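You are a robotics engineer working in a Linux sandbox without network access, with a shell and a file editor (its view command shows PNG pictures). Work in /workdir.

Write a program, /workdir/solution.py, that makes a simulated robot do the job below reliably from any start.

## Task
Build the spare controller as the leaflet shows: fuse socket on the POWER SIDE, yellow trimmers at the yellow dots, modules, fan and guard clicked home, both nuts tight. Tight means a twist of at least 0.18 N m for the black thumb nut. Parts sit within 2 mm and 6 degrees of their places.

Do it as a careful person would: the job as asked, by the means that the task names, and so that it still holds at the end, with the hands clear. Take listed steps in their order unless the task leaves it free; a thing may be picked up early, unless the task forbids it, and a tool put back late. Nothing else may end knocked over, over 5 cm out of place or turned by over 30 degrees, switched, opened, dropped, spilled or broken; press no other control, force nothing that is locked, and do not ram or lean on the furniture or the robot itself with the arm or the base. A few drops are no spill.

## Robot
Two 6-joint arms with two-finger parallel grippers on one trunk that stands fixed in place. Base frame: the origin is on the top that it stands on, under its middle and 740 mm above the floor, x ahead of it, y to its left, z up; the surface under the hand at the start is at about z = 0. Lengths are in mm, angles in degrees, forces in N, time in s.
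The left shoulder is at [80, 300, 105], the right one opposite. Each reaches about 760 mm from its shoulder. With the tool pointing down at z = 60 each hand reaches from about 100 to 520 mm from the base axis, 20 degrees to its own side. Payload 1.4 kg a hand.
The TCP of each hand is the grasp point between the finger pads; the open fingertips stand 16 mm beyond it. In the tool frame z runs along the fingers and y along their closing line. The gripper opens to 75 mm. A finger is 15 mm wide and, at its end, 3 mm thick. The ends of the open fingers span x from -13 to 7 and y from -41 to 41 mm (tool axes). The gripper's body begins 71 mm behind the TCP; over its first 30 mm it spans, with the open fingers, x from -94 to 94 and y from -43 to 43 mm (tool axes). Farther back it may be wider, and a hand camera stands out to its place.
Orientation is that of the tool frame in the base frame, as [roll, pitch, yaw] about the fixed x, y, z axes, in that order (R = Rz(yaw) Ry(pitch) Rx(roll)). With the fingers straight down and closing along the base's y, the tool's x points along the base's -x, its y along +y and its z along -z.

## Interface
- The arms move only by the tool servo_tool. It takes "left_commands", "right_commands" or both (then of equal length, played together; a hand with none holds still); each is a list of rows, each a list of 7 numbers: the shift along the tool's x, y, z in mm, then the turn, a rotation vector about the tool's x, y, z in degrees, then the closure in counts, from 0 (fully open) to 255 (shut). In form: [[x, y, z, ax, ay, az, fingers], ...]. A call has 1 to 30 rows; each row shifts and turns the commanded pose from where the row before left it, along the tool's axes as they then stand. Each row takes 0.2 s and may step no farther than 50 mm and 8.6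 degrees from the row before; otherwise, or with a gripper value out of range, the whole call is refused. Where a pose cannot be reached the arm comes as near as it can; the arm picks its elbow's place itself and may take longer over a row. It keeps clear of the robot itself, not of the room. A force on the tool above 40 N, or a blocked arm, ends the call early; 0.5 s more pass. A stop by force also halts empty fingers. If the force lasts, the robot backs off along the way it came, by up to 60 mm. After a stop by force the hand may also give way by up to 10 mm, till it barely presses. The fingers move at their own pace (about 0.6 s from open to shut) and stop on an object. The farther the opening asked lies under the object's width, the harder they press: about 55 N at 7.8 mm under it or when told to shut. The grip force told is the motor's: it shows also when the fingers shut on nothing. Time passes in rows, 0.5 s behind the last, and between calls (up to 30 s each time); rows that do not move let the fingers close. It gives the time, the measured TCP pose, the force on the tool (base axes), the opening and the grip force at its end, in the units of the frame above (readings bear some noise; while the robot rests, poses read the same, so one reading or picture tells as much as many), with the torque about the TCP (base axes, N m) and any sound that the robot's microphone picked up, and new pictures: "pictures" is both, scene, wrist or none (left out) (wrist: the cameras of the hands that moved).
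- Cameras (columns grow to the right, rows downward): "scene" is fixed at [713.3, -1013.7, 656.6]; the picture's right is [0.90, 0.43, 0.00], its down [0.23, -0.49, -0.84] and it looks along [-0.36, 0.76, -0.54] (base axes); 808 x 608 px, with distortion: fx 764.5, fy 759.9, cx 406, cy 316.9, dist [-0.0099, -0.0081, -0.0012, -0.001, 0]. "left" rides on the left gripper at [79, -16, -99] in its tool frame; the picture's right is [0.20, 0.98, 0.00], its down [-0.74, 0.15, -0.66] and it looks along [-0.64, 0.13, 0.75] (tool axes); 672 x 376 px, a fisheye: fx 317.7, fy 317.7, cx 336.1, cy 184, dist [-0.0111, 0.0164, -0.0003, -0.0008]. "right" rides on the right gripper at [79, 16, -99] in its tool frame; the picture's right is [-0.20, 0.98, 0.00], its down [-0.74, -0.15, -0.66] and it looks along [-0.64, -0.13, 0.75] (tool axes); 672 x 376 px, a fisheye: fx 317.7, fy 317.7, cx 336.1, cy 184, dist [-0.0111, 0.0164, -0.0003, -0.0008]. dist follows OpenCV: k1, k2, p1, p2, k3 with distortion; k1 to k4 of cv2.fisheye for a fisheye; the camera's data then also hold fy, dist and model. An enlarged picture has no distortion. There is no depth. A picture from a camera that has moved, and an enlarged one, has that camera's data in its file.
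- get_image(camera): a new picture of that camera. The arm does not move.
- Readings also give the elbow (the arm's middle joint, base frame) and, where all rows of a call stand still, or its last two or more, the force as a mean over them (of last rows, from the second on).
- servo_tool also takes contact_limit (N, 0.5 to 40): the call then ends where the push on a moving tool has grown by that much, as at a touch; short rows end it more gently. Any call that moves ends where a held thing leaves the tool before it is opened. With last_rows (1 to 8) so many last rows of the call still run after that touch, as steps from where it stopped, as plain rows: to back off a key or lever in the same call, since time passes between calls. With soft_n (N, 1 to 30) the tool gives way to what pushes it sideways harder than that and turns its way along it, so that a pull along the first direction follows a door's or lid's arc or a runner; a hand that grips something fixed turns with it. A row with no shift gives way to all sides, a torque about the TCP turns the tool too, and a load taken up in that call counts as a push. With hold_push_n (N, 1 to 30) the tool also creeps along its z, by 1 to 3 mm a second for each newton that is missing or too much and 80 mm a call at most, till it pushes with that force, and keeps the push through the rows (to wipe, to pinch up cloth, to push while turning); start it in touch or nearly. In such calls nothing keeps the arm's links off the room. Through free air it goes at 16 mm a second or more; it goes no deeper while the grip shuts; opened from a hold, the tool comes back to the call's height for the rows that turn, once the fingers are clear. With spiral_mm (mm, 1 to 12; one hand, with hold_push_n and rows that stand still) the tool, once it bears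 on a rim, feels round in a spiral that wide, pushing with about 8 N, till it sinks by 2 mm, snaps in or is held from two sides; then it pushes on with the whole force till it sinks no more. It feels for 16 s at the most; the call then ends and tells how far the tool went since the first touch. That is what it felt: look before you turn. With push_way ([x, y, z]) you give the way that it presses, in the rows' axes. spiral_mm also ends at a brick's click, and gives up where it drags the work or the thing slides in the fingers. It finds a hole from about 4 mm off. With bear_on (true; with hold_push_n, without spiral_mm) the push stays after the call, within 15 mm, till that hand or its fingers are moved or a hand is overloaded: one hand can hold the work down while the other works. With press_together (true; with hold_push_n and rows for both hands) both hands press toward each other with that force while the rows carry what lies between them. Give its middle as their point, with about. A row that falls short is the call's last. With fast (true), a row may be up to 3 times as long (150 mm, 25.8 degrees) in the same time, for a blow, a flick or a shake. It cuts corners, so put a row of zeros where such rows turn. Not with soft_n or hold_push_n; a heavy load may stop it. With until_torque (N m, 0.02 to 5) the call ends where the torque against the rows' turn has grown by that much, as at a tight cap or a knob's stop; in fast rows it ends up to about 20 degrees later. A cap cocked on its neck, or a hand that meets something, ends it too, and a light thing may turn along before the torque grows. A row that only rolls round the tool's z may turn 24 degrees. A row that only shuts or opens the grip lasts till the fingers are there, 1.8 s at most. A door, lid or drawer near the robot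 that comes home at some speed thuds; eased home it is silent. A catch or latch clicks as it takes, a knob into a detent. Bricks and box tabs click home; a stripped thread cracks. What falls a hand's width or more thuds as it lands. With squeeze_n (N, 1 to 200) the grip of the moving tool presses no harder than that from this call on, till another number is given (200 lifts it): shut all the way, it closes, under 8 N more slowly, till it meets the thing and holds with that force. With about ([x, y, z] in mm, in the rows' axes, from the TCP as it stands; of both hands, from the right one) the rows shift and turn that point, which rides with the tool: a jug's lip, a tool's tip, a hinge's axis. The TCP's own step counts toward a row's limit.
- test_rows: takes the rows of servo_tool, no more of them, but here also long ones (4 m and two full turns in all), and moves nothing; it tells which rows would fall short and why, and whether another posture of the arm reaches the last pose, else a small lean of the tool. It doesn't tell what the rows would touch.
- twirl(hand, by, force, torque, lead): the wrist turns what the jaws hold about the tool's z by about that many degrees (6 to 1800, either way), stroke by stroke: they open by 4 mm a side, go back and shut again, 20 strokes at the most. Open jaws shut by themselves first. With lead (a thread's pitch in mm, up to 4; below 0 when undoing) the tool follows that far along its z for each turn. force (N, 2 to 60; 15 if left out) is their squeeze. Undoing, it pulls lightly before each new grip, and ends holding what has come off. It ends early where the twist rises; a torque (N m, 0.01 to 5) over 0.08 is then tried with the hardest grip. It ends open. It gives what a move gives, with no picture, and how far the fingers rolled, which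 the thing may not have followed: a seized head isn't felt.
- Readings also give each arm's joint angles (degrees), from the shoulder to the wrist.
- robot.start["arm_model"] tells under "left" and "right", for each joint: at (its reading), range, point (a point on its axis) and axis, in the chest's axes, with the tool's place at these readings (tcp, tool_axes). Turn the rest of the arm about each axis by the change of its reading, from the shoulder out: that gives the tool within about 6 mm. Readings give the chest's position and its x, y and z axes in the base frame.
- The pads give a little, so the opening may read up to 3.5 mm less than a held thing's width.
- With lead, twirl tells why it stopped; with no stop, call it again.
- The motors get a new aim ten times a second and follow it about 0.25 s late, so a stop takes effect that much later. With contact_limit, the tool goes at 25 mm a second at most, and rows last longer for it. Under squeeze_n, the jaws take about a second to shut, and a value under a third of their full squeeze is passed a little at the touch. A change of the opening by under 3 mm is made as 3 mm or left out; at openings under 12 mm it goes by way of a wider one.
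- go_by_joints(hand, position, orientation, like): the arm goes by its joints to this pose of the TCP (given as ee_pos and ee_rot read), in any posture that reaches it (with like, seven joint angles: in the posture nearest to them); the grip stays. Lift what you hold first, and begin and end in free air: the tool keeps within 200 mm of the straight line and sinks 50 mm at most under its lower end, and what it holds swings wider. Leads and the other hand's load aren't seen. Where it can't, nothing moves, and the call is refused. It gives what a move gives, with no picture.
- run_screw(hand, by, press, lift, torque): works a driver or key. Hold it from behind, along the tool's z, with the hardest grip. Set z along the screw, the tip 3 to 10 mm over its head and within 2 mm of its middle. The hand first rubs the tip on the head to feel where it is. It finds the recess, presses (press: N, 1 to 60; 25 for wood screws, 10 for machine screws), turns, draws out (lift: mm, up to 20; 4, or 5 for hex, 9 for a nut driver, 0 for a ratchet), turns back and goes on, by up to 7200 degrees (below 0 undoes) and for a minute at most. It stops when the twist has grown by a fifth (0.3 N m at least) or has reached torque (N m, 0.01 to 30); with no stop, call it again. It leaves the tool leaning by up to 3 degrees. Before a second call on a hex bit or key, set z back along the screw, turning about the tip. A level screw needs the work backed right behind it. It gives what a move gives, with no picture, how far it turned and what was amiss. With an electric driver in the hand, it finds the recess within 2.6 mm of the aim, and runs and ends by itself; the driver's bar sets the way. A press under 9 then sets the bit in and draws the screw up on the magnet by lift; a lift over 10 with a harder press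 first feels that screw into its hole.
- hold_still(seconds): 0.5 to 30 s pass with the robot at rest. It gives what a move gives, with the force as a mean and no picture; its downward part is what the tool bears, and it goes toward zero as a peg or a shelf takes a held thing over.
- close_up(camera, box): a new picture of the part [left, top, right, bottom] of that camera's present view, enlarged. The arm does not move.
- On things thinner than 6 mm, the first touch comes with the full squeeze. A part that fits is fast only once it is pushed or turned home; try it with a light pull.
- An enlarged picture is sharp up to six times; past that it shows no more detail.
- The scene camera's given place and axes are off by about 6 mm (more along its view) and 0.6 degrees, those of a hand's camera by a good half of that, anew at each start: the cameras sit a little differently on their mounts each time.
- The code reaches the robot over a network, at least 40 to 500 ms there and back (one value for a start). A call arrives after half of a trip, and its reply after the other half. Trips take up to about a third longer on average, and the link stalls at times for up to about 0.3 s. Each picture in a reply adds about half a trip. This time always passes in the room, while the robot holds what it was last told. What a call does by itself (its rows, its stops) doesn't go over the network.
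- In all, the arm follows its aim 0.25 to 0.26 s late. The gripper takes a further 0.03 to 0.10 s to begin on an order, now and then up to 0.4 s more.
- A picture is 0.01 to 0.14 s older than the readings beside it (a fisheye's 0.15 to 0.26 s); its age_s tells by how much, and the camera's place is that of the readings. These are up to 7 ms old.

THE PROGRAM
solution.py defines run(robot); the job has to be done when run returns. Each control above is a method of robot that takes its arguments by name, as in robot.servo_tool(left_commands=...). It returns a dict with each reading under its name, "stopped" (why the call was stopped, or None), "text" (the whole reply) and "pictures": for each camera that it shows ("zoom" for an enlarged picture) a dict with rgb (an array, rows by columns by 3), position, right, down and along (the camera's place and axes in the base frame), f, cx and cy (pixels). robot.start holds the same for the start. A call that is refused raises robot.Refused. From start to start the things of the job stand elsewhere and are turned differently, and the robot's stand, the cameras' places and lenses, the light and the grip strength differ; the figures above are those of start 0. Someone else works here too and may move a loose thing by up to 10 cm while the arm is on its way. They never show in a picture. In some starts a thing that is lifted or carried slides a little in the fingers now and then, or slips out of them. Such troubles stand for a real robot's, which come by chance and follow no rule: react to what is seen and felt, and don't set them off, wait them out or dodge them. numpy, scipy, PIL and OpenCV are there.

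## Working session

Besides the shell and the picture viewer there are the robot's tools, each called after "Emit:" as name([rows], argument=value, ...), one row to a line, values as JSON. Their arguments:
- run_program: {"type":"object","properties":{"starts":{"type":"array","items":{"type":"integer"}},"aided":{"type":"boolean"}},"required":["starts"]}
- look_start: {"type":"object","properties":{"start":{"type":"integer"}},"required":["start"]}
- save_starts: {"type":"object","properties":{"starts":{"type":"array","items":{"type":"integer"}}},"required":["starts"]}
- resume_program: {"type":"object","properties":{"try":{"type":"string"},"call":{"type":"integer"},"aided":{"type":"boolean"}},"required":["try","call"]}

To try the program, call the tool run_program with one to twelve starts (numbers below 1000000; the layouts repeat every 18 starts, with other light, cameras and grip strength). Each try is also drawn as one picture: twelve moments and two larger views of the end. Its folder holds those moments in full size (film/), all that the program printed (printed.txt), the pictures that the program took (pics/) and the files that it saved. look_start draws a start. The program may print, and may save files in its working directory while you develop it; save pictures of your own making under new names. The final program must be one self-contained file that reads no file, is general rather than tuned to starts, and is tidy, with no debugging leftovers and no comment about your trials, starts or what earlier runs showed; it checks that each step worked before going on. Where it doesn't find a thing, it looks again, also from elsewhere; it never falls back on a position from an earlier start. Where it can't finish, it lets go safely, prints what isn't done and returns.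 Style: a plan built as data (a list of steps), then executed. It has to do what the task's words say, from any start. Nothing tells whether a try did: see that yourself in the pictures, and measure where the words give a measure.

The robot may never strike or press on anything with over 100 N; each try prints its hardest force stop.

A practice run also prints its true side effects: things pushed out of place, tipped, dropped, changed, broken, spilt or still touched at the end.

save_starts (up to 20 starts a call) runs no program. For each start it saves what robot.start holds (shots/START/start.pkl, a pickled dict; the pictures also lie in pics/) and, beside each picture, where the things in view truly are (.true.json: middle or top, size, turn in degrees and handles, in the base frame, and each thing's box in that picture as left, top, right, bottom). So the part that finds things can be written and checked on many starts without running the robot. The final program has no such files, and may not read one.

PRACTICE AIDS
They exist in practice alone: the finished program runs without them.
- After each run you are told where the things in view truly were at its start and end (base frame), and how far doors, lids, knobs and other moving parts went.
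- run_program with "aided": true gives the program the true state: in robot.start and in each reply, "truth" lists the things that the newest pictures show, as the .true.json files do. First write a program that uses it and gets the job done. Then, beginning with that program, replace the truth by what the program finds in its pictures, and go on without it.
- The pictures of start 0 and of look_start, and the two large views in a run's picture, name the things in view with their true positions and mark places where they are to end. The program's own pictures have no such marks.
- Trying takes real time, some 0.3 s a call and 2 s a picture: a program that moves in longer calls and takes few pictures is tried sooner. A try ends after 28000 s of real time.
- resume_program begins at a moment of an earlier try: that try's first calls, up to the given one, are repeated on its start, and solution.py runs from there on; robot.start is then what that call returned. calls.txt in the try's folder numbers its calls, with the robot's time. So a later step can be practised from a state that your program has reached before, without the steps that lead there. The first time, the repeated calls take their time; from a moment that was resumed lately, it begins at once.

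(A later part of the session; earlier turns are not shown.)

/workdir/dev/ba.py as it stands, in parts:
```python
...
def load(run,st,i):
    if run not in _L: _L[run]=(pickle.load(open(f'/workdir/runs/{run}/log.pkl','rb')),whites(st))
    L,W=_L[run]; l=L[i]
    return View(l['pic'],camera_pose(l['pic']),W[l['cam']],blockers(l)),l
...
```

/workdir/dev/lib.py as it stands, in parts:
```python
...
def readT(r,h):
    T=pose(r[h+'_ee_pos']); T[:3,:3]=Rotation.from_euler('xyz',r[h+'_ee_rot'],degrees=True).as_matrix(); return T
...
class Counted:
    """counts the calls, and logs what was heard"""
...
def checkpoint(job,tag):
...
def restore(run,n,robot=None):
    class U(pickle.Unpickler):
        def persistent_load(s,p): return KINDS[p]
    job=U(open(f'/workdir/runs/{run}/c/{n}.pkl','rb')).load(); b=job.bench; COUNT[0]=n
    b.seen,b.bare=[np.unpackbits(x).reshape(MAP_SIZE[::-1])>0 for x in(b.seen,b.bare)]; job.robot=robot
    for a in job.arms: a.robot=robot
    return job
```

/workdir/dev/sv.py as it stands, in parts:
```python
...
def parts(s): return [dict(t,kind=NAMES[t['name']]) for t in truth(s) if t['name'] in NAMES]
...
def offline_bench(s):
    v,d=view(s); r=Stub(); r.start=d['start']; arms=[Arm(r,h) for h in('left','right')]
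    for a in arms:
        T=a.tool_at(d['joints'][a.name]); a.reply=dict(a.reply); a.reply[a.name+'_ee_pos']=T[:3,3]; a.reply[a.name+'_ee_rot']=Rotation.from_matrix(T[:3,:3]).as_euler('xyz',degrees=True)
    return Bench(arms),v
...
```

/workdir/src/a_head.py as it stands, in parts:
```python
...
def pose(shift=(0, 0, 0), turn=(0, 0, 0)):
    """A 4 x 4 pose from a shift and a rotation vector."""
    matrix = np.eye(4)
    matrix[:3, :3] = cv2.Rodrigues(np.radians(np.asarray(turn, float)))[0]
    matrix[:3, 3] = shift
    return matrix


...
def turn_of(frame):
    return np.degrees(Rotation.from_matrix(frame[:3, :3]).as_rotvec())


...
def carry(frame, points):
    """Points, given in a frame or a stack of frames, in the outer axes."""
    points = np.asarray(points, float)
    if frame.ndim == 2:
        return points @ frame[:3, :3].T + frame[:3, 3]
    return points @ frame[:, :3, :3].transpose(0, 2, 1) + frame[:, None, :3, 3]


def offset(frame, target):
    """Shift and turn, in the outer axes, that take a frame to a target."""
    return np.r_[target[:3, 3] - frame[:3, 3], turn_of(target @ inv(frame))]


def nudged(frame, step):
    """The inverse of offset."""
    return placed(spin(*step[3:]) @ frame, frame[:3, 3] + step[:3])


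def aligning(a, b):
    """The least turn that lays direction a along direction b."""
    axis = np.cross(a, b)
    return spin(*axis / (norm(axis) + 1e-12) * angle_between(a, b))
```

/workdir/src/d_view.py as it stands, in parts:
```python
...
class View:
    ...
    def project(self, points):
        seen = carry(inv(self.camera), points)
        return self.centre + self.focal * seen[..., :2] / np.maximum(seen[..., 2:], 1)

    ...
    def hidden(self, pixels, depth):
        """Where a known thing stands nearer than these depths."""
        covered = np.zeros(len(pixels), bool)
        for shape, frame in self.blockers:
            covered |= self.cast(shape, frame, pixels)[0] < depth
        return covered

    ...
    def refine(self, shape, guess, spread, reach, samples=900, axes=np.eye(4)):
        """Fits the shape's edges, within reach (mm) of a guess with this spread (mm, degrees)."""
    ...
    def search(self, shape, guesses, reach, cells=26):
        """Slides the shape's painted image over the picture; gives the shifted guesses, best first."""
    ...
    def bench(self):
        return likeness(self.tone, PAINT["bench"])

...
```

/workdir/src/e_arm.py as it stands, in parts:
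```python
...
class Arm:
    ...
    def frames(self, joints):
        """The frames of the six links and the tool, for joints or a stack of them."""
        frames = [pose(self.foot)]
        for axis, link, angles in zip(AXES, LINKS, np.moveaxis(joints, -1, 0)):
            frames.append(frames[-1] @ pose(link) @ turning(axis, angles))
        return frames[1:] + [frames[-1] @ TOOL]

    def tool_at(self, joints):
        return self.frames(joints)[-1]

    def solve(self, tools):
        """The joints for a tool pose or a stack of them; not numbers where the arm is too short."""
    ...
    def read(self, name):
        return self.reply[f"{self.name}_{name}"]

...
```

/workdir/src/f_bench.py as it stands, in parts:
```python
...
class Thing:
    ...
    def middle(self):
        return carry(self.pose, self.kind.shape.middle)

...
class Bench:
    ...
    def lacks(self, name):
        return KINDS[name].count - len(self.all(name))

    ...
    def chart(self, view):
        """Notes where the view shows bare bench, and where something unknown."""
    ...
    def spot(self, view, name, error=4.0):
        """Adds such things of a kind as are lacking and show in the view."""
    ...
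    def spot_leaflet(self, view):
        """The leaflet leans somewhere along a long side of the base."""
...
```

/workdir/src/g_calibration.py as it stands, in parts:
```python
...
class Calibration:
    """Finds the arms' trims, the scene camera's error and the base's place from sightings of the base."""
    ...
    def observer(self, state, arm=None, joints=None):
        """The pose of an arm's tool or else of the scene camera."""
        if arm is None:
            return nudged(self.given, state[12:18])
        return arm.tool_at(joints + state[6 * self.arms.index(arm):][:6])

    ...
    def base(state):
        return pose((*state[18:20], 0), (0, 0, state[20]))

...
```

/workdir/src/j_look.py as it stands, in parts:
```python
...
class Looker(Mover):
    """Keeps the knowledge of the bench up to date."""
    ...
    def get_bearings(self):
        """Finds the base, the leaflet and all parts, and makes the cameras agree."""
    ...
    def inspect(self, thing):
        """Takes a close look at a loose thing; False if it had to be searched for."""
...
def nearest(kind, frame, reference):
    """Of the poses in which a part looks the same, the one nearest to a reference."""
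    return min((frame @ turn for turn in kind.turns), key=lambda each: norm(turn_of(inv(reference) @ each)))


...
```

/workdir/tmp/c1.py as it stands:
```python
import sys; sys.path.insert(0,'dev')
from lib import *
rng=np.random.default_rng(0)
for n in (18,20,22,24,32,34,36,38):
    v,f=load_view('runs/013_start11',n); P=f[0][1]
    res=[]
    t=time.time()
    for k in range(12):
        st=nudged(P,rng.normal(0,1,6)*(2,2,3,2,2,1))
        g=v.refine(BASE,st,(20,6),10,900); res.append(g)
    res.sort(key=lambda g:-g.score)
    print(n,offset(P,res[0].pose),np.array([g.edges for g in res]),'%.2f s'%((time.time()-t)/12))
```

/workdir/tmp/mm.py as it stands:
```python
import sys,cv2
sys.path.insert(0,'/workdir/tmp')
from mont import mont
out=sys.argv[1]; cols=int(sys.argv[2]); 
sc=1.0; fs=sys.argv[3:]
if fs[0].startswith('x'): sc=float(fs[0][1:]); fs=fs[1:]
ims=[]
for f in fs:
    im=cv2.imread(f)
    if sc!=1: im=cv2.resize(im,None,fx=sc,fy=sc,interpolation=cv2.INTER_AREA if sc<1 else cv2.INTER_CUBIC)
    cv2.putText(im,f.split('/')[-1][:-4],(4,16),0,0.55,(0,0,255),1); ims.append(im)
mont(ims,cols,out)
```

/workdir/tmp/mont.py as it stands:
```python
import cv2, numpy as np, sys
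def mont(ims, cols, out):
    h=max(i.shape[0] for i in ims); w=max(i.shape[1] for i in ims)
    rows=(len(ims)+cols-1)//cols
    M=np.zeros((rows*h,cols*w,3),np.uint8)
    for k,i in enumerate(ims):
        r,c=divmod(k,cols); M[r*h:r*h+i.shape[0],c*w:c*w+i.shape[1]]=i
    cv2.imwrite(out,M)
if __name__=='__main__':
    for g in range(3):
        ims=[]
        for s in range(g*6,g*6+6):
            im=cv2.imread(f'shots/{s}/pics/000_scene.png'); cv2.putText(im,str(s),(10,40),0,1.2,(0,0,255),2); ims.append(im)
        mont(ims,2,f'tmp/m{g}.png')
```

```bash
cd /workdir; for v in "((40, 1.0), (20, 0.6))" "((80, 1.0), (40, 0.6))" "((40, 1.0), (40, 0.8), (40, 0.5))" "((60, 1.0), (60, 0.5), (60,0.5))"; do echo $v; sed -i "s/for starts, width in .* if reach > 4/for starts, width in $v if reach > 4/" src/d_view.py; python tmp/c1.py | cut -c1-3,40-200 | grep -E "^(32|34|38)"; done
```

```text
((40, 1.0), (20, 0.6))
32 ] [0.8  0.79 0.79 0.79 0.77 0.77 0.79 0.76 0.76 0.78 0.75 0.72] 0.05 s
34 ] [0.88 0.88 0.67 0.67 0.64 0.61 0.61 0.61 0.61 0.61 0.61 0.6 ] 0.08 s
38 ] [0.87 0.87 0.87 0.87 0.87 0.87 0.87 0.86 0.86 0.86 0.86 0.65] 0.08 s
((80, 1.0), (40, 0.6))
32 ] [0.79 0.78 0.79 0.79 0.77 0.79 0.77 0.78 0.76 0.75 0.77 0.75] 0.06 s
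34 ] [0.89 0.88 0.88 0.88 0.88 0.88 0.88 0.88 0.88 0.88 0.88 0.64] 0.09 s
38 ] [0.87 0.87 0.87 0.86 0.86 0.86 0.86 0.86 0.86 0.86 0.61 0.59] 0.10 s
((40, 1.0), (40, 0.8), (40, 0.5))
32 ] [0.79 0.79 0.78 0.79 0.77 0.76 0.79 0.79 0.78 0.76 0.78 0.7 ] 0.06 s
34 ] [0.89 0.88 0.88 0.88 0.88 0.88 0.88 0.88 0.88 0.87 0.66 0.65] 0.09 s
38 ] [0.87 0.86 0.86 0.86 0.86 0.86 0.86 0.86 0.86 0.86 0.86 0.62] 0.10 s
((60, 1.0), (60, 0.5), (60,0.5))
32 ] [0.8  0.79 0.78 0.78 0.79 0.77 0.78 0.79 0.76 0.76 0.77 0.75] 0.07 s
34 ] [0.89 0.89 0.88 0.88 0.88 0.88 0.88 0.87 0.87 0.87 0.66 0.66] 0.10 s
38 ] [0.87 0.87 0.87 0.86 0.86 0.86 0.86 0.86 0.86 0.86 0.6  0.58] 0.11 s
```

```bash
cd /workdir; sed -i "s/for starts, width in .* if reach > 4/for starts, width in ((80, 1.0), (40, 0.6)) if reach > 4/" src/d_view.py
cat > tmp/t9.py <<'E'
import sys; sys.path.insert(0,'/workdir/dev')
import lib
from sv import *
L=[]
lib.DEV=lambda tag,v=None,fits=(),data=None,quiet=False: L.append((tag,fits[0][1]))
for s in eval(sys.argv[1]):
    t0=time.time(); b,v=offline_bench(s); L.clear()
    b.spot(v,'hood'); b.spot(v,'base')
    if b.lacks('base'): print(s,'no base'); continue
    B=b.one('base').pose; f=v.refine(BASE,B,(5,5),2); c=Calibration(b.arms,v.camera,B); c.add(v,f); v.camera=c.observer(c.state); b.things=[Thing(KINDS['base'],c.base(c.state))]
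    b.spot_leaflet(v)
    for n in SPOTTING_ORDER: b.spot(v,n)
    b.chart(v); P=parts(s); out=[]
    off=np.median([min((np.array(t['centre'])-x.middle for x in b.all(t['kind'])),key=norm) for t in P if b.all(t['kind'])],0)
    for t in P:
        if not any(norm((np.array(t['centre'])-x.middle-off)[:2])<22 for x in b.all(t['kind'])): out.append('MISS '+t['kind']+('(hidden)' if v.hidden(v.project(np.array([t['centre']])-off),np.array([norm(v.eye-t['centre'])-40]))[0] else ''))
    for x in b.things:
        if x.kind.pinches and not any(t['kind']==x.kind.name and norm((np.array(t['centre'])-x.middle-off)[:2])<22 for t in P): out.append('EXTRA '+x.kind.name)
    print(s,f'{time.time()-t0:.0f}s',out,'low:',[(n[5:9],round(float(f.score),2)) for n,f in L if f.score<.55],'lacks',[n for n in('tray','rail','leaflet') if b.lacks(n)],flush=True)
    pickle.dump(([(x.kind.name,x.pose) for x in b.things],np.packbits(b.seen),np.packbits(b.bare)),open(f'tmp/bench{s}.pkl','wb'))
E
export OMP_NUM_THREADS=1 OPENBLAS_NUM_THREADS=1; (python tmp/t9.py "range(100,109)" > tmp/o1.txt 2>&1 &) ; python tmp/t9.py "range(109,118)" > tmp/o2.txt 2>&1; sleep 15; cat tmp/o1.txt tmp/o2.txt
```

```text
100 15s ['MISS fuse(hidden)'] low: [('driv', 0.5)] lacks ['rail']
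101 15s [] low: [] lacks ['rail']
102 no base
103 16s [] low: [] lacks []
104 13s ['MISS driver'] low: [] lacks ['rail']
105 14s [] low: [('boar', 0.51)] lacks ['rail']
106 14s ['MISS board(hidden)'] low: [('driv', 0.53)] lacks []
107 16s [] low: [('driv', 0.48)] lacks ['rail']
108 17s [] low: [] lacks []
109 11s ['MISS hood(hidden)', 'MISS driver(hidden)', 'MISS driver(hidden)', 'MISS driver(hidden)', 'MISS driver(hidden)', 'MISS fuse(hidden)', 'MISS radio(hidden)'] low: [('term', 0.5), ('nut', 0.46), ('nut', 0.46)] lacks ['tray', 'rail']
110 15s [] low: [] lacks ['rail']
111 17s ['MISS driver(hidden)', 'MISS terminal block', 'EXTRA driver'] low: [('hood', 0.53)] lacks []
112 15s ['MISS driver'] low: [] lacks []
113 14s ['MISS board', 'MISS driver(hidden)'] low: [('driv', 0.53)] lacks ['rail']
114 no base
115 17s [] low: [] lacks ['rail']
116 18s [] low: [] lacks []
117 16s [] low: [('driv', 0.43)] lacks ['rail']
```

```bash
cd /workdir; cat > solution.py <<'E'
import sys; sys.path.insert(0,'/workdir/dev')
from lib import *
def run(robot):
    t0=time.time(); job=Looker(Counted(robot))
    job.get_bearings(); checkpoint(job,'bearings')
    for t in list(job.bench.things):
        if t.kind.pinches and t in job.bench.things: job.inspect(t)
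    checkpoint(job,'inspected')
E
cat > tmp/cmp.py <<'E'
import sys; sys.path.insert(0,'/workdir/dev')
from sv import *
run=sys.argv[1]; s=int(run.split('start')[1]); n=max(int(os.path.basename(f)[:-4]) for f in glob.glob(f'runs/{run}/c/*.pkl'))
job=restore(run,n); c=job.calibration
print('state',c.state)
for arm,joints,seen,w in c.sightings:
    F=c.observer(c.state,arm,joints)@seen; print(arm and arm.name,None if arm is None else joints.round(),offset(c.base(c.state),nearest(KINDS['base'],F,c.base(c.state))))
for x in job.bench.things:
    P=[t for t in parts(s) if t['kind']==x.kind.name]
    if P: t=min(P,key=lambda t:norm(x.middle-t['centre'])); print(x.kind.name[:6],x.middle.round(),(x.middle-t['centre']).round(),'foot %.1f'%x.foot,'err',x.error)
E
```

```text
(no output)
```

Emit:
run_program(starts=[11,0,4])

```text
start 11: the program ran to its end; ended at 147 s after 67 calls; force stops 0; side effects: none; picture: runs/014_start11/film.png
truly, at the start (base frame, mm): circuit board middle [138.0, 111.0, 10.0], turned 88.0 degrees; blue hood middle [385.0, 349.0, 23.0], turned -83.0 degrees; motor driver middle [463.0, -218.0, 8.0], turned -82.0 degrees; motor driver middle [234.0, -72.0, 8.0], turned 163.0 degrees; motor driver middle [149.0, -6.0, 8.0], turned -174.0 degrees; motor driver middle [460.0, -285.0, 8.0], turned 175.0 degrees; motor driver middle [103.0, -56.0, 8.0], turned -154.0 degrees; red fuse middle [361.0, -64.0, 4.0], turned 137.0 degrees; terminal block middle [475.0, -39.0, 7.0], turned -132.0 degrees; radio module middle [155.0, -110.0, 8.0], turned 161.0 degrees; black fan middle [436.0, -109.0, 10.0], turned 170.0 degrees; white fan guard middle [382.0, -337.0, 5.0], turned 111.0 degrees; black thumb nut middle [418.0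, 102.0, 8.0], turned -90.0 degrees; black thumb nut middle [451.0, 23.0, 8.0], turned 155.0 degrees; t-shaped letter middle [345.0, -455.0, 9.0], turned 175.0 degrees; l-shaped letter middle [260.0, -455.0, 9.0], turned 80.0 degrees
truly, at the end (base frame, mm): circuit board middle [138.0, 111.0, 10.0], turned 88.0 degrees; blue hood middle [385.0, 349.0, 23.0], turned -83.0 degrees; motor driver middle [463.0, -218.0, 8.0], turned -82.0 degrees; motor driver middle [234.0, -72.0, 8.0], turned 163.0 degrees; motor driver middle [149.0, -6.0, 8.0], turned -174.0 degrees; motor driver middle [460.0, -285.0, 8.0], turned 175.0 degrees; motor driver middle [103.0, -56.0, 8.0], turned -154.0 degrees; red fuse middle [361.0, -64.0, 4.0], turned 137.0 degrees; terminal block middle [475.0, -39.0, 7.0], turned -132.0 degrees; radio module middle [155.0, -110.0, 8.0], turned 161.0 degrees; black fan middle [436.0, -109.0, 10.0], turned 170.0 degrees; white fan guard middle [382.0, -337.0, 5.0], turned 111.0 degrees; black thumb nut middle [418.0, 102.0, 8.0], turned -90.0 degrees; black thumb nut middle [451.0, 23.0, 8.0], turned 155.0 degrees; leaflet middle [614.0, 50.0, 133.0], turned -90.0 degrees

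start 0: the program ran to its end; ended at 178 s after 69 calls; force stops 0; side effects: none; picture: runs/014_start0/film.png
truly, at the start (base frame, mm): circuit board middle [185.0, -197.0, 10.0], turned 51.0 degrees; blue hood middle [299.0, 84.0, 23.0], turned 129.0 degrees; motor driver middle [565.0, -261.0, 8.0], turned 27.0 degrees; motor driver middle [651.0, -318.0, 8.0], turned 49.0 degrees; motor driver middle [757.0, -340.0, 8.0], turned -166.0 degrees; motor driver middle [428.0, -218.0, 12.0], turned -117.0 degrees; motor driver middle [378.0, -226.0, 12.0], turned -53.0 degrees; red fuse middle [318.0, -395.0, 4.0], turned 168.0 degrees; terminal block middle [402.0, -76.0, 7.0], turned -18.0 degrees; radio module middle [385.0, -460.0, 8.0], turned 175.0 degrees; black fan middle [570.0, -146.0, 10.0], turned 113.0 degrees; white fan guard middle [644.0, -247.0, 5.0], turned 147.0 degrees; black thumb nut middle [465.0, -36.0, 8.0], turned -20.0 degrees; black thumb nut middle [393.0, -315.0, 8.0], turned 164.0 degrees; leaflet middle [611.0, 45.0, 133.0], turned -45.0 degrees; stepper motor middle [-123.0, 228.0, 36.0], turned 55.0 degrees
truly, at the end (base frame, mm): circuit board middle [185.0, -197.0, 10.0], turned 51.0 degrees; blue hood middle [299.0, 84.0, 23.0], turned 129.0 degrees; motor driver middle [565.0, -261.0, 8.0], turned 27.0 degrees; motor driver middle [651.0, -318.0, 8.0], turned 49.0 degrees; motor driver middle [757.0, -340.0, 8.0], turned -166.0 degrees; motor driver middle [428.0, -218.0, 12.0], turned -117.0 degrees; motor driver middle [378.0, -226.0, 12.0], turned -53.0 degrees; red fuse middle [318.0, -395.0, 4.0], turned 168.0 degrees; terminal block middle [402.0, -76.0, 7.0], turned -18.0 degrees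; radio module middle [385.0, -460.0, 8.0], turned 175.0 degrees; black fan middle [570.0, -146.0, 10.0], turned 113.0 degrees; white fan guard middle [644.0, -247.0, 5.0], turned 147.0 degrees; black thumb nut middle [465.0, -36.0, 8.0], turned -20.0 degrees; black thumb nut middle [393.0, -315.0, 8.0], turned 164.0 degrees; leaflet middle [611.0, 45.0, 133.0], turned -45.0 degrees; leaflet middle [-192.0, 558.0, 133.0], turned -45.0 degrees

start 4: the program ran to its end; ended at 213 s after 89 calls; force stops 0; side effects: none; picture: runs/014_start4/film.png
truly, at the start (base frame, mm): circuit board middle [188.0, 641.0, 17.0], turned -11.0 degrees; blue hood middle [478.0, 805.0, 23.0], turned -124.0 degrees; motor driver middle [468.0, 49.0, 8.0], turned 97.0 degrees; motor driver middle [395.0, 161.0, 8.0], turned 31.0 degrees; motor driver middle [459.0, 431.0, 8.0], turned 134.0 degrees; motor driver middle [451.0, 149.0, 8.0], turned -44.0 degrees; motor driver middle [266.0, 443.0, 14.0], turned -23.0 degrees; red fuse middle [177.0, 248.0, 4.0], turned 36.0 degrees; terminal block middle [406.0, 415.0, 7.0], turned 132.0 degrees; black fan middle [381.0, 252.0, 10.0], turned 121.0 degrees; white fan guard middle [489.0, 165.0, 5.0], turned -79.0 degrees; black thumb nut middle [342.0, 636.0, 8.0], turned 79.0 degrees; black thumb nut middle [448.0, 310.0, 8.0], turned -173.0 degrees; routed sign board middle [295.0, -400.0, 9.0], turned -90.0 degrees; o-shaped letter middle [430.0, -135.0, 9.0], turned -70.0 degrees; e-shaped letter middle [345.0, -135.0, 9.0], turned -115.0 degrees
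truly, at the end (base frame, mm): circuit board middle [188.0, 641.0, 17.0], turned -11.0 degrees; blue hood middle [478.0, 805.0, 23.0], turned -124.0 degrees; motor driver middle [468.0, 49.0, 8.0], turned 97.0 degrees; motor driver middle [395.0, 161.0, 8.0], turned 31.0 degrees; motor driver middle [459.0, 431.0, 8.0], turned 134.0 degrees; motor driver middle [451.0, 149.0, 8.0], turned -44.0 degrees; motor driver middle [266.0, 443.0, 14.0], turned -23.0 degrees; red fuse middle [177.0, 248.0, 4.0], turned 36.0 degrees; terminal block middle [406.0, 415.0, 7.0], turned 132.0 degrees; radio module middle [150.0, 176.0, 8.0], turned 127.0 degrees; black fan middle [381.0, 252.0, 10.0], turned 121.0 degrees; white fan guard middle [489.0, 165.0, 5.0], turned -79.0 degrees; black thumb nut middle [342.0, 636.0, 8.0], turned 79.0 degrees; black thumb nut middle [448.0, 310.0, 8.0], turned -173.0 degrees; l-shaped letter middle [260.0, -55.0, 9.0], turned 80.0 degrees; h-shaped letter middle [260.0, -135.0, 9.0], turned -104.0 degrees
```

```bash
cd /workdir; for s in 11 0 4; do python tmp/cmp.py 014_start$s; grep -E "calibrate|LOST|search|mount" runs/014_start$s/log.txt | cut -c1-40 | tr '\n' ';'; echo; done
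```

```text
state [  0.05  -0.35   0.63   1.27   1.38  -0.12   0.23   0.12   0.69   2.2    1.88  -2.83   0.92  -0.09  -6.08  -0.     0.08  -0.23 287.32  46.87  89.88]
None None [-0.27 -0.03  1.27  0.06  0.06  0.13]
left [-56.  -0. 102.  69.  -7.   2.] [-0.01  0.29 -0.25 -0.11 -0.07  0.02]
left [-62. -33. 135.  48. -17.  69.] [-0.03 -0.13  0.35 -0.1  -0.18 -0.23]
left [-21. -19. 130.  45.  30. -70.] [ 0.03  0.45 -0.15 -0.4   0.72  0.48]
left [-48.  -9. 112.  59.   0.  -2.] [ 0.28 -0.26 -0.12  0.1  -0.19 -0.42]
right [ 40.  13.  92.  66. -24.   4.] [-0.51 -0.39 -0.55  0.37 -0.08  0.31]
right [ 22.   1. 126.  31. -52.  69.] [-0.33 -0.21 -0.48  0.12  0.15 -0.32]
right [ 72. -11. 122.  38.  19. -69.] [ 0.26  0.63  1.63 -0.13 -0.1   0.7 ]
right [ 44.   1. 101.  57. -19.   0.] [ 0.56 -0.3  -0.37  0.28  0.46 -0.41]
hood [380. 350.  23.] [-5.  1. -0.] foot 0.1 err 1.2
board [128. 110.  13.] [-10.  -1.   3.] foot 2.7 err 1.2
fuse [351. -71.   1.] [-10.  -7.  -3.] foot -2.7 err 1.2
termin [468. -42.   6.] [-7. -3. -1.] foot -0.7 err 1.2
driver [138.  -8.   6.] [-11.  -2.  -2.] foot -2.0 err 1.2
driver [225. -78.   6.] [-9. -6. -2.] foot -1.9 err 1.2
driver [ 89. -60.   8.] [-14.  -4.  -0.] foot -0.2 err 1.2
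driver [ 447. -294.    2.] [-13.  -9.  -6.] foot -6.1 err 1.2
driver [ 451. -221.    4.] [-12.  -3.  -4.] foot -3.5 err 1.2
radio [ 138. -115.    5.] [-17.  -5.  -3.] foot -3.0 err 1.2
fan [ 428. -114.    7.] [-8. -5. -3.] foot -2.3 err 1.2
guard [ 366. -343.    1.] [-16.  -6.  -4.] foot -4.0 err 1.2
nut [443.  20.   7.] [-8. -3. -1.] foot -0.6 err 1.2
nut [407. 100.   9.] [-11.  -2.   1.] foot 2.0 err 1.2
17 mount 0.91x0.98/0.15 [-2.51 -0.38  3.;18 calibrate 0.86x0.97/0.90 [-14.15   6.;20 calibrate 0.94x0.98/0.91 [ 0.    0.47;22 calibrate 0.85x0.98/0.89 [ 0.53  0.31;24 calibrate 0.90x0.98/0.94 [-0.34  0.43;31 mount 0.95x0.98/0.15 [-1.34 -2.26  2.;32 calibrate 0.86x0.96/0.93 [ -7.56 -14.;34 calibrate 0.88x0.97/0.83 [-0.44 -0.08;36 calibrate 0.92x0.98/0.92 [ 0.27 -2.29;38 calibrate 0.87x0.95/0.97 [-0.76  0.32;
state [  -0.35    0.1     0.59   -0.59    2.01   -2.73   -0.7    -0.2     0.59    1.78    1.65   -1.37   -8.     -7.61    3.2     0.05    0.47   -0.39  379.59 -188.88  134.3 ]
None None [ 0.79  1.76 -1.04 -0.05  0.02  0.6 ]
right [ 42.  -0. 106.  67.  22.  -1.] [-0.64  0.26 -0.23  0.08  0.06  0.19]
right [ 14. -26. 130.  44. -10.  86.] [ 0.33 -0.07  0.27 -0.04 -0.28 -0.05]
right [ 48. -38. 146.  39.  29. -76.] [ 0.2   0.31  0.87  0.01  0.01 -0.15]
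right [17.  8. 91. 76. -8. -4.] [-0.92 -0.68 -1.05  0.14  0.07  0.02]
left [-48.  52.  30.  82.  18. -23.] [ 1.08  0.25  0.23 -0.1   0.25 -0.03]
left [-60.  38.  56.  65.  -9.  80.] [ 0.72 -0.35  1.88 -0.09 -0.04 -0.16]
left [-39.  32.  74.  48.  32. -86.] [ 0.34  0.67 -1.23  0.02  0.51  0.03]
left [-49.  41.  50.  67.  13.  -0.] [-1.29 -0.5  -0.24  0.05  0.24 -0.27]
hood [288.  84.  25.] [-11.   0.   2.] foot 2.4 err 1.2
board [ 180. -202.   12.] [-5. -5.  2.] foot 2.5 err 1.2
fuse [ 305. -402.    2.] [-13.  -7.  -2.] foot -1.7 err 1.2
termin [395. -83.   8.] [-7. -7.  1.] foot 1.7 err 1.2
driver [ 750. -356.    8.] [ -7. -16.  -0.] foot 0.0 err 1.2
driver [ 642. -333.    8.] [ -9. -15.  -0.] foot -0.4 err 1.2
driver [ 556. -274.    8.] [ -9. -13.  -0.] foot -0.3 err 1.2
driver [ 367. -234.    9.] [-11.  -8.  -3.] foot 0.9 err 1.2
radio [ 371. -468.    8.] [-14.  -8.   0.] foot -0.0 err 1.2
fan [ 564. -156.   11.] [ -6. -10.   1.] foot 1.0 err 1.2
guard [ 645. -262.   16.] [  1. -15.  11.] foot 9.8 err 1.2
nut [ 381. -324.    6.] [-12.  -9.  -2.] foot -1.1 err 1.2
driver [ 420. -227.   10.] [-8. -9. -2.] foot 2.4 err 1.2
nut [461. -44.   6.] [-4. -8. -2.] foot -0.9 err 1.2
17 mount 0.94x0.98/0.14 [-2.04  6.65 -0.;18 calibrate 0.90x0.91/0.96 [  1.55 -12.;20 calibrate 0.89x0.96/0.91 [-1.45  2.34;22 calibrate 0.94x0.95/0.80 [-0.49 -0.08;24 calibrate 0.91x0.93/0.93 [ 1.22  0.78;26 search  [ 376.2 -183.2    0. ];33 mount 0.99x0.99/0.14 [-4.19  2.63  2.;34 calibrate 0.92x0.93/0.88 [-15.88  -2.;36 calibrate 0.93x0.93/0.97 [-0.76  1.01;38 calibrate 0.93x0.96/0.94 [ 1.72 -0.57;40 calibrate 0.92x0.97/0.92 [ 1.74  0.65;
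state [ -0.43  -1.1    1.11   0.07  -1.12   3.35   0.09   0.77  -0.3    1.47   0.55  -1.36  13.88  -5.95  -6.11  -1.48  -0.08   0.05 292.88 451.35  90.46]
None None [-4.47  5.19  5.4   1.09 -0.21  0.41]
left [ 39. -12. 111.  74.   3.  -3.] [0.57 0.06 0.25 0.08 0.07 0.2 ]
left [ 23. -21. 117.  70.  -9.  67.] [-0.46  0.42 -0.64  0.06  0.   -0.37]
left [ 51. -28. 125.  63.  18. -82.] [ 1.69 -0.06  0.54 -0.35 -0.18  0.19]
left [ 25.  -7. 103.  79.  -4.  -1.] [-1.02  0.28  0.05  0.13  0.17 -0.08]
right [ 53.  45.  62.  26. -49.  70.] [ 0.71 -2.72  0.49  0.38 -0.1  -0.38]
right [ 64.  49.  61.  13. -21. 110.] [ 1.43  5.11 -6.66  0.41  0.41 -0.1 ]
right [  73.   54.   45.   34.    5. -101.] [-1.14 -1.4   3.03 -0.01 -0.05  0.32]
right [ 79.  40.  69.  20.  19. -87.] [-0.9  -0.47  0.09  0.04 -0.07  0.12]
hood [483. 803.  31.] [ 5. -2.  8.] foot 8.9 err 1.2
fuse [172. 247.   7.] [-5. -1.  3.] foot 3.1 err 1.2
termin [404. 419.  11.] [-2.  4.  4.] foot 4.6 err 1.2
driver [460. 433.   8.] [1. 2. 0.] foot 0.2 err 1.2
driver [389. 161.  11.] [-6.  0.  3.] foot 3.1 err 1.2
driver [464.  49.  12.] [-4. -0.  4.] foot 3.9 err 1.2
driver [445. 155.  12.] [-6.  6.  4.] foot 4.4 err 1.2
fan [375. 254.  14.] [-6.  2.  4.] foot 4.4 err 1.2
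guard [484. 162.   7.] [-5. -3.  2.] foot 2.6 err 1.2
nut [444. 316.   9.] [-4.  6.  1.] foot 1.6 err 1.2
nut [340. 642.  13.] [-2.  6.  5.] foot 5.5 err 1.2
driver [457. 430.   9.] [-2. -1.  1.] foot 1.0 err 1.2
board [194. 645.  24.] [6. 4. 7.] foot 7.5 err 3
17 mount 0.90x0.98/0.13 [ 1.72 -1.34 -8.;18 calibrate 0.88x0.94/0.95 [-27.1   9.5;20 calibrate 0.96x0.94/0.95 [ 0.63  0.25;22 calibrate 0.90x0.95/0.96 [-1.   -0.21;24 calibrate 0.87x0.94/0.94 [ 0.83  0.24;26 search  [293.2 456.6   0. ];28 search  [290.5 616.5   0. ];30 search  [453.2 459.3   0. ];35 mount 0.87x0.97/0.17 [-3.61  4.22  3.;36 calibrate 0.95x0.94/0.92 [ -1.59   3.;38 calibrate 0.70x0.93/0.89 [ 0.63 -7.65;41 calibrate 0.87x0.94/0.86 [ 2.39  5.89;43 calibrate 0.93x0.93/0.95 [ 1.26  0.87;45 search  [296.  296.6   0. ];50 search  [450.5 619.3   0. ];55 search  [136.  293.8   0. ];62 LOST board 0.51x0.75/0.97 ;
```

```bash
cd /workdir; sed -n 1,24p runs/014_start4/replies.txt | cut -c1-200; tail -42 runs/014_start4/log.txt | cut -c1-100
```

```text
--- 1 go_by_joints {'hand': 'left', 'position': [396.9, 296.9, 115.4], 'orientation': [-179.9, -1.0, -179.8], 'like': [0.4, 25.3, 0.0, 75.9, 79.7, 89.9, 0.6]}
time_s: 0.8
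left_ee_pos: [396.9, 296.7, 115.3]
left_ee_rot: [-179.9, -1.0, -179.8]
left_ft_force: [0.2, -0.1, 0.0]
left_moment: [-0.02, 0.03, 0.01]
left_gripper_width: 75.0
left_finger_force: 0.0
left_joint angles: [0.4, 25.3, 0.0, 75.9, 79.7, 89.9, 0.6]
left_elbow: [192.8, 299.1, 344.1]
right_ee_pos: [397.3, -295.5, 120.6]
right_ee_rot: [179.6, -1.6, -180.0]
right_ft_force: [0.1, -1.1, 0.4]
right_moment: [-0.02, 0.01, -0.01]
right_gripper_width: 75.0
right_finger_force: 0.1
right_joint angles: [0.5, 26.2, 0.0, 73.6, 81.8, 89.6, 0.5]
right_elbow: [195.8, -299.1, 341.8]
chest position: [0.0, -0.2, 105.0]
chest axes: [[1.0, 0.0, 0.0], [0.0, 1.0, 0.0], [0.0, 0.0, 1.0]]
--- 2 servo_tool {'left_commands': 29}
time_s: 7.2
left_ee_pos: [-157.7, 517.8, 345.5]
left_ee_rot: [-179.7, 39.8, -45.4]
18 calibrate 0.88x0.94/0.95 [-27.1   9.5  -2.1   1.2   0.8  -3.7]
18 trim  [ 0.41 -0.42  0.56  0.07 -1.1   3.86 -0.26]
20 calibrate 0.96x0.94/0.95 [ 0.63  0.25  0.41 -0.05 -0.26  0.51]
20 trim  [ 0.31 -0.43  0.58 -0.04 -1.16  3.42 -0.57]
22 calibrate 0.90x0.95/0.96 [-1.   -0.21 -1.24  0.33  0.12 -0.35]
22 trim  [ 0.26 -0.46  0.69 -0.17 -1.26  3.51 -0.89]
24 calibrate 0.87x0.94/0.94 [ 0.83  0.24  0.47 -0.26 -0.25  0.09]
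24 trim  [ 0.34 -0.5   0.71 -0.18 -1.17  3.57 -1.2 ]
26 spot driver 0.68x0.84/0.79 
26 search  [293.2 456.6   0. ]
28 search  [290.5 616.5   0. ]
30 search  [453.2 459.3   0. ]
35 mount 0.87x0.97/0.17 [-3.61  4.22  3.58 -0.13 -0.09 -0.  ]
36 calibrate 0.95x0.94/0.92 [ -1.59   3.44 -15.33  -1.73  -0.16   1.23]
36 trim  [ 0.48  1.32 -1.17  1.54  0.91 -0.94 -0.99]
38 calibrate 0.70x0.93/0.89 [ 0.63 -7.65  6.26 -0.55 -0.47  0.02]
38 trim  [ 0.52  0.02 -0.41  2.44  1.46 -1.17 -0.72]
41 calibrate 0.87x0.94/0.86 [ 2.39  5.89 -9.22  0.25  0.52 -0.36]
41 trim  [ 0.13  0.71 -0.19  1.39  0.59 -1.4  -0.48]
43 calibrate 0.93x0.93/0.95 [ 1.26  0.87 -0.22 -0.05  0.12 -0.17]
43 trim  [ 0.09  0.77 -0.3   1.47  0.55 -1.36 -0.17]
45 search  [296.  296.6   0. ]
50 search  [450.5 619.3   0. ]
55 spot radio 0.66x0.76/1.00 
55 search  [136.  293.8   0. ]
55 CHECKPOINT bearings  
60 update hood 0.98x0.84/0.98 [18.84 -8.94  9.27  0.05 -0.2  -1.01]
62 LOST board 0.51x0.75/0.97 
64 spot board 0.97x0.80/0.98 
67 update fuse 0.96x0.58/1.00 [-5.27 -7.11  3.4   0.22 -0.81  1.55]
69 update terminal block 0.88x0.93/1.00 [ 4.6  -4.9   4.98 -1.42 -2.01  0.48]
71 update driver 0.86x0.97/0.91 [ 8.9  -8.58  1.1  -2.65 -2.39  0.12]
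73 update driver 0.91x0.93/1.00 [ -2.38 -10.42   3.67   0.6   -0.55   0.32]
75 update driver 0.98x0.93/1.00 [ -1.31 -14.2    5.6   -4.72   1.07  -3.11]
77 update driver 0.96x0.90/1.00 [  -1.9   -6.2    5.5 -130.   122.2    9.7]
79 update fan 0.98x0.92/1.00 [-2.31 -9.23  4.52 -0.13  0.01  0.78]
81 update guard 1.00x1.00/1.00 [  1.07 -15.32   2.66  -0.11   0.01   0.45]
83 update nut 0.70x0.93/1.00 [ 2.02 -5.03  2.6  -1.49 -1.47  1.15]
85 update nut 0.75x0.93/1.00 [ 4.4   1.14  6.35 -1.44 -1.54 -0.81]
87 update driver 0.88x0.94/0.83 [ 14.42   6.26 -12.27   1.77   1.64   1.76]
89 update radio 0.94x0.88/1.00 [-2.12 -3.43  2.62 -2.3   0.79  0.15]
89 CHECKPOINT inspected  
```

```bash
cd /workdir; python tmp/mm.py tmp/a.png 4 x0.6 runs/014_start4/v/00{26,38,41,62,71,87,55}_*.jpg runs/014_start0/v/*guard.jpg
```

```text
(no output)
```

View /workdir/tmp/a.png

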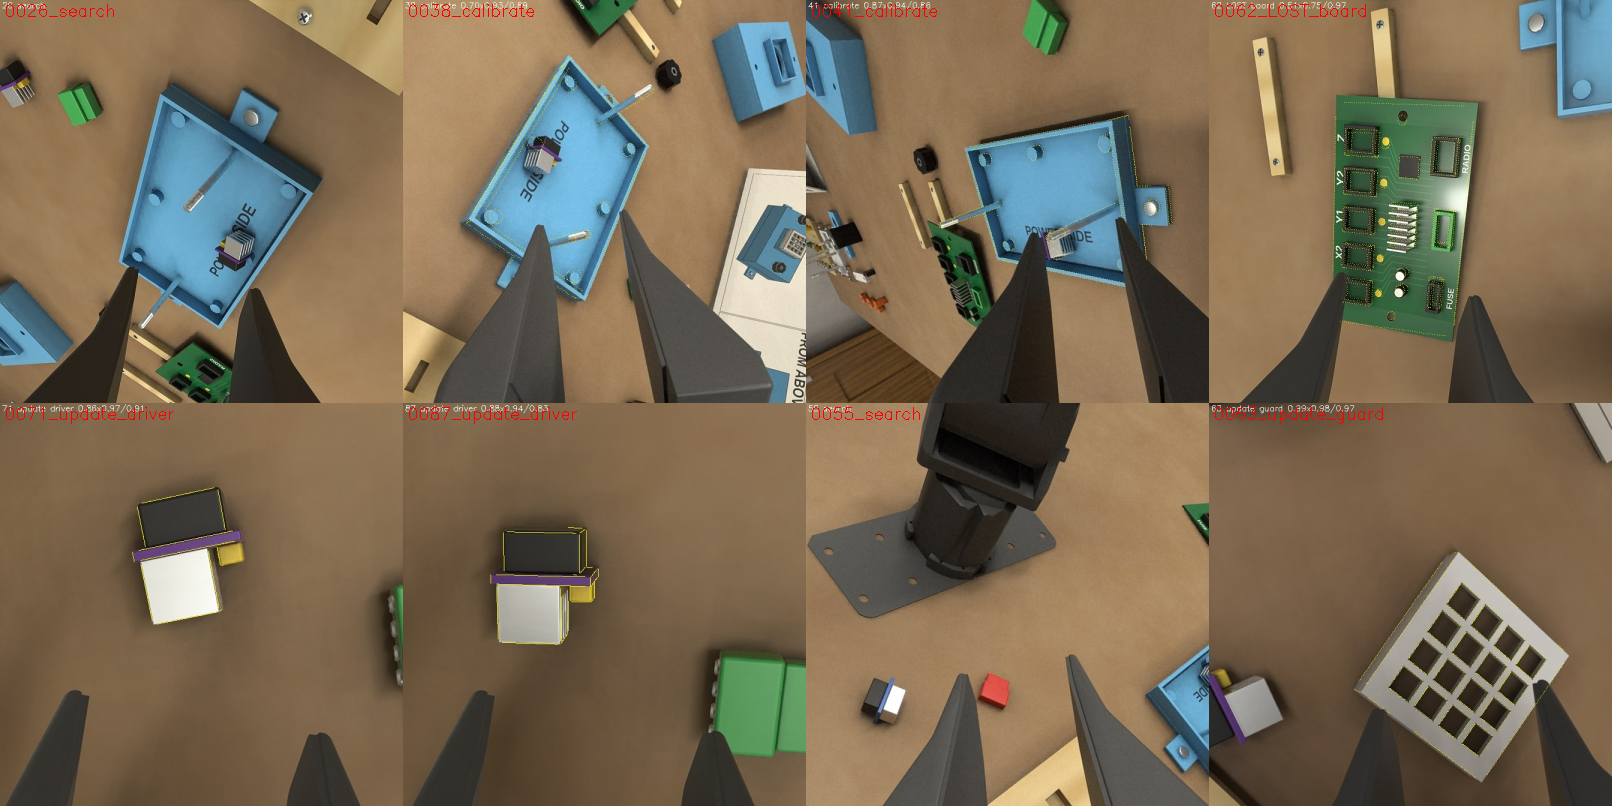

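```bash
cd /workdir; cat > dev/kin.py <<'E'
from sv import *
import re
def readings(run):
    out={}; last=None
    for blk in open(f'/workdir/runs/{run}/replies.txt').read().split('--- ')[1:]:
        n=int(blk.split()[0])
        if 'left_ee_pos' in blk:
            last={k:eval(v) for k,v in re.findall(r'^(\w+_(?:ee_pos|ee_rot|gripper_width)): (.*)$',blk,re.M)}
        m=re.search(r"'camera': '(\w+)'",blk.split('\n')[0])
        out[n]=(last,m and m.group(1))
    return out
def sightings(run):
    s=int(run.split('start')[1]); R=readings(run); n=max(int(os.path.basename(f)[:-4]) for f in glob.glob(f'/workdir/runs/{run}/c/*.pkl')); job=restore(run,n); out=[]
    log={int(l.split()[0]):l for l in open(f'/workdir/runs/{run}/log.txt') if ' calibrate' in l or ' update' in l}
    for n,l in log.items():
        d=pickle.load(open(f'/workdir/runs/{run}/v/{n:04d}.pkl','rb')); r,cam=R[n]; arm=job.arms[cam=='right']
        if float(re.search(r'(\d\.\d\d)x',l).group(1))<.8: continue
        tool=d['blockers'][-1 if cam=='right' or len(d['blockers'])==1 else -2][1]
        name,P=d['fits'][0]; q=arm.solve(readT(r,cam))
        assert norm(tool[:3,3]-readT(r,cam)[:3,3])<45
        tr=None
        if name!='base':
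            c=[t for t in parts(s) if t['kind']==name]
            if not c: continue
            tr=min(c,key=lambda t:norm(carry(P,KINDS[name].shape.middle)-t['centre']))
        out.append((arm,q,name,inv(tool)@P,tr,n))
    return job,out
E
cat > tmp/k1.py <<'E'
import sys; sys.path.insert(0,'/workdir/dev')
from kin import *
D=[sightings(r) for r in sys.argv[1:]]
def torques(arm,q):
    F=arm.frames(q); T=[]
    M=[(1,1.2,(0,0,130)),(2,1.0,(-50,0,120)),(3,.4,(0,0,50)),(4,.4,(0,0,0)),(5,.8,(10,0,70))]
    for j in range(6):
        ax=F[j][:3,AXES[j]]; T.append(sum(m*9.81e-3*ax@np.cross(carry(F[k],c)-F[j][:3,3],-UP) for k,m,c in M if k>=j))
    return np.array(T)
TQ=[[torques(o[0],o[1]) for o in S] for j,S in D]
def model(x,use,show=False):
    res=[x[:6]/3/1e-3**(1-use[0]),x[6:9]/8/1e-3**(1-use[1])]; k=9
    for (job,S),tq in zip(D,TQ):
        p=x[k:k+39]; k+=39; B0=job.calibration.base(job.calibration.state); B=nudged(B0,np.r_[p[36:38],0,0,0,p[38]])
        res+=[p[:12]/2.5,p[12:24]/np.tile([1,1,1,.4,.4,.4],2),p[24:36]/np.tile([3,3,3,.4,.4,.01],2)/1e-3**(1-use[2])]
        for (arm,q,name,rel,tr,n),t in zip(S,tq):
            a=6*(arm.side<0); T=nudged(pose(arm.foot),p[24+a:30+a])@pose(-arm.foot)@arm.tool_at(q+p[a:a+6]+x[:6]*t)@pose(x[6:9])@pose(p[12+a:15+a],p[15+a:18+a])@rel
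            if name=='base': e=offset(B,nearest(KINDS['base'],T,B)); w=np.array([.6,.6,.8,.3,.3,.2])
            else:
                e=np.r_[carry(T,KINDS[name].shape.middle)-tr['centre'],0,0,0]; w=np.array([.8,.8,1.5,.4,.4,1])
                if name in('hood','fan','guard'): e[3:]=turn_of(aligning(UP,T[:3,2]))
            res.append(e/w)
            if show: print(arm.name[0],n,name[:5],q.round(),e.round(1))
        if show: print('trims',p[:12],'\nmount',p[12:24],'\nfoot',p[24:36],'base',B[:2,3])
    return np.concatenate(res)
for use in [(0,0,0),(1,0,0),(0,1,0),(0,0,1),(1,1,0),(1,0,1)]:
    r=least_squares(model,np.zeros(9+39*len(D)),args=(use,),loss='soft_l1',f_scale=2,max_nfev=15); print(use,'cost %.0f'%r.cost,r.x[:9],flush=True)
    if use==(1,0,0): keep=r.x
model(keep,(1,0,0),True)
E
python tmp/k1.py 014_start11 014_start0 014_start4
```

```text
(0, 0, 0) cost 533 [ 0. -0.  0.  0. -0.  0.  0.  0. -0.]
(1, 0, 0) cost 494 [ 0.   -0.05  0.12  0.56  0.68  2.35  0.    0.    0.  ]
(0, 1, 0) cost 527 [ 0.   -0.    0.    0.   -0.    0.    1.27  0.77 -0.86]
(0, 0, 1) cost 695 [ 0. -0.  0.  0. -0.  0.  0.  0. -0.]
(1, 1, 0) cost 487 [ 0.   -0.05  0.11  0.77  1.21  2.87  1.53  0.63  1.69]
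(1, 0, 1) cost 493 [ 0.   -0.02  0.07  0.71  0.48  0.27  0.    0.    0.  ]
l 18 base [-56.  -0. 102.  69.  -7.   2.] [ 0.3 -0.4  0.2 -0.1 -0.   0.2]
l 20 base [-62. -33. 135.  48. -17.  69.] [ 0.  -0.  -1.3  0.3 -0.3 -0.1]
l 22 base [-21. -19. 130.  45.  30. -70.] [-1.2 -0.6  0.5 -0.4  0.4  0.4]
l 24 base [-48.  -9. 112.  59.   0.  -2.] [ 0.2 -0.  -0.   0.3 -0.3 -0.3]
l 26 hood [ 48. -20. 106.  78.  37. -94.] [-3.2  1.4  1.8  0.  -0.6  0. ]
r 32 base [ 40.  13.  92.  66. -24.   4.] [-0.3  0.2 -0.2  0.  -0.3  0.3]
r 34 base [ 22.   1. 126.  31. -52.  69.] [ 2.1  0.5  1.3 -0.1  0.4 -0.2]
r 36 base [ 72. -11. 122.  38.  19. -69.] [-0.  -0.5  3.2  0.3 -0.3  0.2]
r 38 base [ 44.   1. 101.  57. -19.   0.] [-0.5 -0.4  0.  -0.   0.5 -0.6]
r 40 board [ 52.  -6. 103.  59. -37. 110.] [-6.3  6.3  4.8  0.   0.   0. ]
r 42 fuse [ 12.  18. 110.  46. -36.  92.] [-0.7 -3.4 -2.7  0.   0.   0. ]
r 44 termi [ 15.  23. 101.  30. -30.  94.] [0.  2.1 0.9 0.  0.  0. ]
r 46 drive [ 39.  -3. 133.  42. -39.  89.] [-4.4  4.8 -0.7  0.   0.   0. ]
r 48 drive [ 24.  -7. 130.  50. -29. 100.] [-0.4 -1.  -0.5  0.   0.   0. ]
r 50 drive [ 51. -10. 131.  57. -25. 103.] [-8.6  5.1  0.8  0.   0.   0. ]
r 52 drive [-15.  26.  88.  62. -22.  74.] [-3.6 -7.8 -5.7  0.   0.   0. ]
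r 54 drive [-13.  24. 100.  49. -37.  75.] [-3.2 -2.4 -2.8  0.   0.   0. ]
r 58 fan [ -2.  18. 107.  44. -47.  82.] [-0.1 -3.6 -1.7 -0.1  0.   0. ]
r 60 guard [-41.   0. 120.  55. -38.  89.] [ -8.2 -10.4  -3.1  -0.3   0.2   0. ]
trims [ 1.11 -0.31 -0.08  1.13  2.03  1.2   0.58  1.37 -1.02  1.6   2.3  -1.75] 
mount [ 0.96  0.31  0.67 -0.44  0.28  0.03  2.35  2.16 -0.74 -0.06  0.39 -0.01] 
foot [ 0.  0. -0. -0.  0.  0.  0.  0. -0. -0. -0.  0.] base [289.64  50.07]
r 18 base [ 42.  -0. 106.  67.  22.  -1.] [-0.1  2.1  1.6  0.5 -0.6  0.2]
r 20 base [ 14. -26. 130.  44. -10.  86.] [ 0.  -1.1  2.6  0.2  0.5  0. ]
r 22 base [ 48. -38. 146.  39.  29. -76.] [-0.9 -0.9  5.1  0.6  0.1 -0. ]
r 24 base [17.  8. 91. 76. -8. -4.] [-0.4 -2.  -0.7 -0.2 -0.  -0. ]
r 28 hood [ 31.  -0.  87.  70. -39.  85.] [-6.   4.3  1.3 -0.4  0.7  0. ]
l 34 base [-48.  52.  30.  82.  18. -23.] [ 2.1 -0.8  1.7  0.1  0.1  0. ]
l 36 base [-60.  38.  56.  65.  -9.  80.] [ 1.1  0.   0.7  0.5  0.4 -0.2]
l 38 base [-39.  32.  74.  48.  32. -86.] [-0.   0.4 -2.1  0.5  0.4  0.2]
l 40 base [-49.  41.  50.  67.  13.  -0.] [-1.  -0.5 -0.3  0.4  0.2 -0.2]
l 42 board [-70.  27.  56.  79.  13. -63.] [-0.2  2.   1.4  0.   0.   0. ]
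r 47 fuse [-34.  25.  93.  75. -18.   8.] [-3.  -5.  -3.8  0.   0.   0. ]
r 49 termi [ 13.  26.  91.  57. -32.  56.] [-3.7  3.8  0.1  0.   0.   0. ]
r 51 drive [-11.  53.  61.  19. -20. 106.] [ 1.  -0.5 -0.8  0.   0.   0. ]
r 53 drive [-13.  41.  71.  39. -22. 105.] [-0.5 -2.8 -1.3  0.   0.   0. ]
r 55 drive [-15.  44.  68.  62. -37. 107.] [-1.  -3.2 -2.7  0.   0.   0. ]
r 57 drive [-12.  34.  85.  79. -32.  46.] [-3.8 -0.9 -5.9  0.   0.   0. ]
r 59 radio [-49.  34.  84.  72. -31.  58.] [-3.1 -6.6 -2.1  0.   0.   0. ]
r 61 fan [  4.  31.  75.  52. -24. 107.] [-1.2  1.9 -0.3 -0.   0.4  0. ]
r 63 guard [ -9.  58.  29.  73. -33.  64.] [ 4.4 -1.5  9.3 -0.8 -1.8  0. ]
r 67 drive [ -1.  24.  88.  65. -18.  66.] [-0.5 -0.  -2.7  0.   0.   0. ]
trims [ 0.73  0.28  0.31 -0.14  2.45 -1.49  0.73  1.62 -2.48  2.46  2.1   0.4 ] 
mount [ 0.64 -0.24  0.4  -0.17 -0.08  0.02  0.74  0.76  2.81 -0.01  0.09 -0.08] 
foot [-0.  0. -0. -0. -0.  0.  0.  0. -0. -0.  0.  0.] base [ 383.1  -179.49]
l 18 base [ 39. -12. 111.  74.   3.  -3.] [ 0.5  0.5 -0.6  0.1  0.1  0.2]
l 20 base [ 23. -21. 117.  70.  -9.  67.] [-0.6  0.1 -1.4 -0.3  0.3 -0.4]
l 22 base [ 51. -28. 125.  63.  18. -82.] [ 0.3 -0.2 -0.2 -0.3  0.4  0.3]
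l 24 base [ 25.  -7. 103.  79.  -4.  -1.] [ 0.1  0.2 -1.   0.1  0.1 -0.1]
r 36 base [ 53.  45.  62.  26. -49.  70.] [ 0.  -0.2 -0.4  0.6 -0.1 -0. ]
r 41 base [  73.   54.   45.   34.    5. -101.] [-0.1 -0.6  1.9  0.1 -0.2  0. ]
r 43 base [ 79.  40.  69.  20.  19. -87.] [-0.1  0.4 -1.5  0.2  0.  -0.1]
l 60 hood [  65.   23.   73.   44.   30. -103.] [ 4.8 -0.8  4.1  0.1  0.4  0. ]
l 67 fuse [ 21.  -5. 127.  79.  17. -43.] [0.4 1.3 1.4 0.  0.  0. ]
l 69 termi [ 47.  28.  93.  66.  36. -57.] [0.7 6.7 1.4 0.  0.  0. ]
l 71 drive [ 41.  30.  83.  66.  32. -74.] [ 3.8  4.2 -2.4  0.   0.   0. ]
l 73 drive [  5.  23.  97.  64.  34. -65.] [-1.7  0.9  0.5  0.   0.   0. ]
l 75 drive [ -7.  37.  80.  58.  41. -78.] [-1.4 -0.1  1.5  0.   0.   0. ]
l 77 drive [ -6.  29.  80.  67.  18. -72.] [-2.4  5.8  1.9  0.   0.   0. ]
l 79 fan [ 12.  19.  88.  80.  20. -89.] [-0.8  2.9  1.9  0.2 -0.3  0. ]
l 81 guard [ -2.  33.  65.  78.  21. -84.] [-0.8 -3.2  0.   0.3 -0.3  0. ]
l 87 drive [ 36.  17.  97.  56.  23. -93.] [ 1.   0.6 -1.1  0.   0.   0. ]
trims [-0.4   0.27 -0.18 -0.32 -1.08  3.99  0.14  2.06 -1.82  0.79  0.8  -0.89] 
mount [ 1.57 -0.07 -0.37  0.01 -0.21 -0.19  0.71  0.28  0.89 -0.19  0.38 -0.07] 
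foot [-0. -0.  0.  0. -0. -0.  0.  0.  0. -0.  0.  0.] base [295.26 452.77]
```

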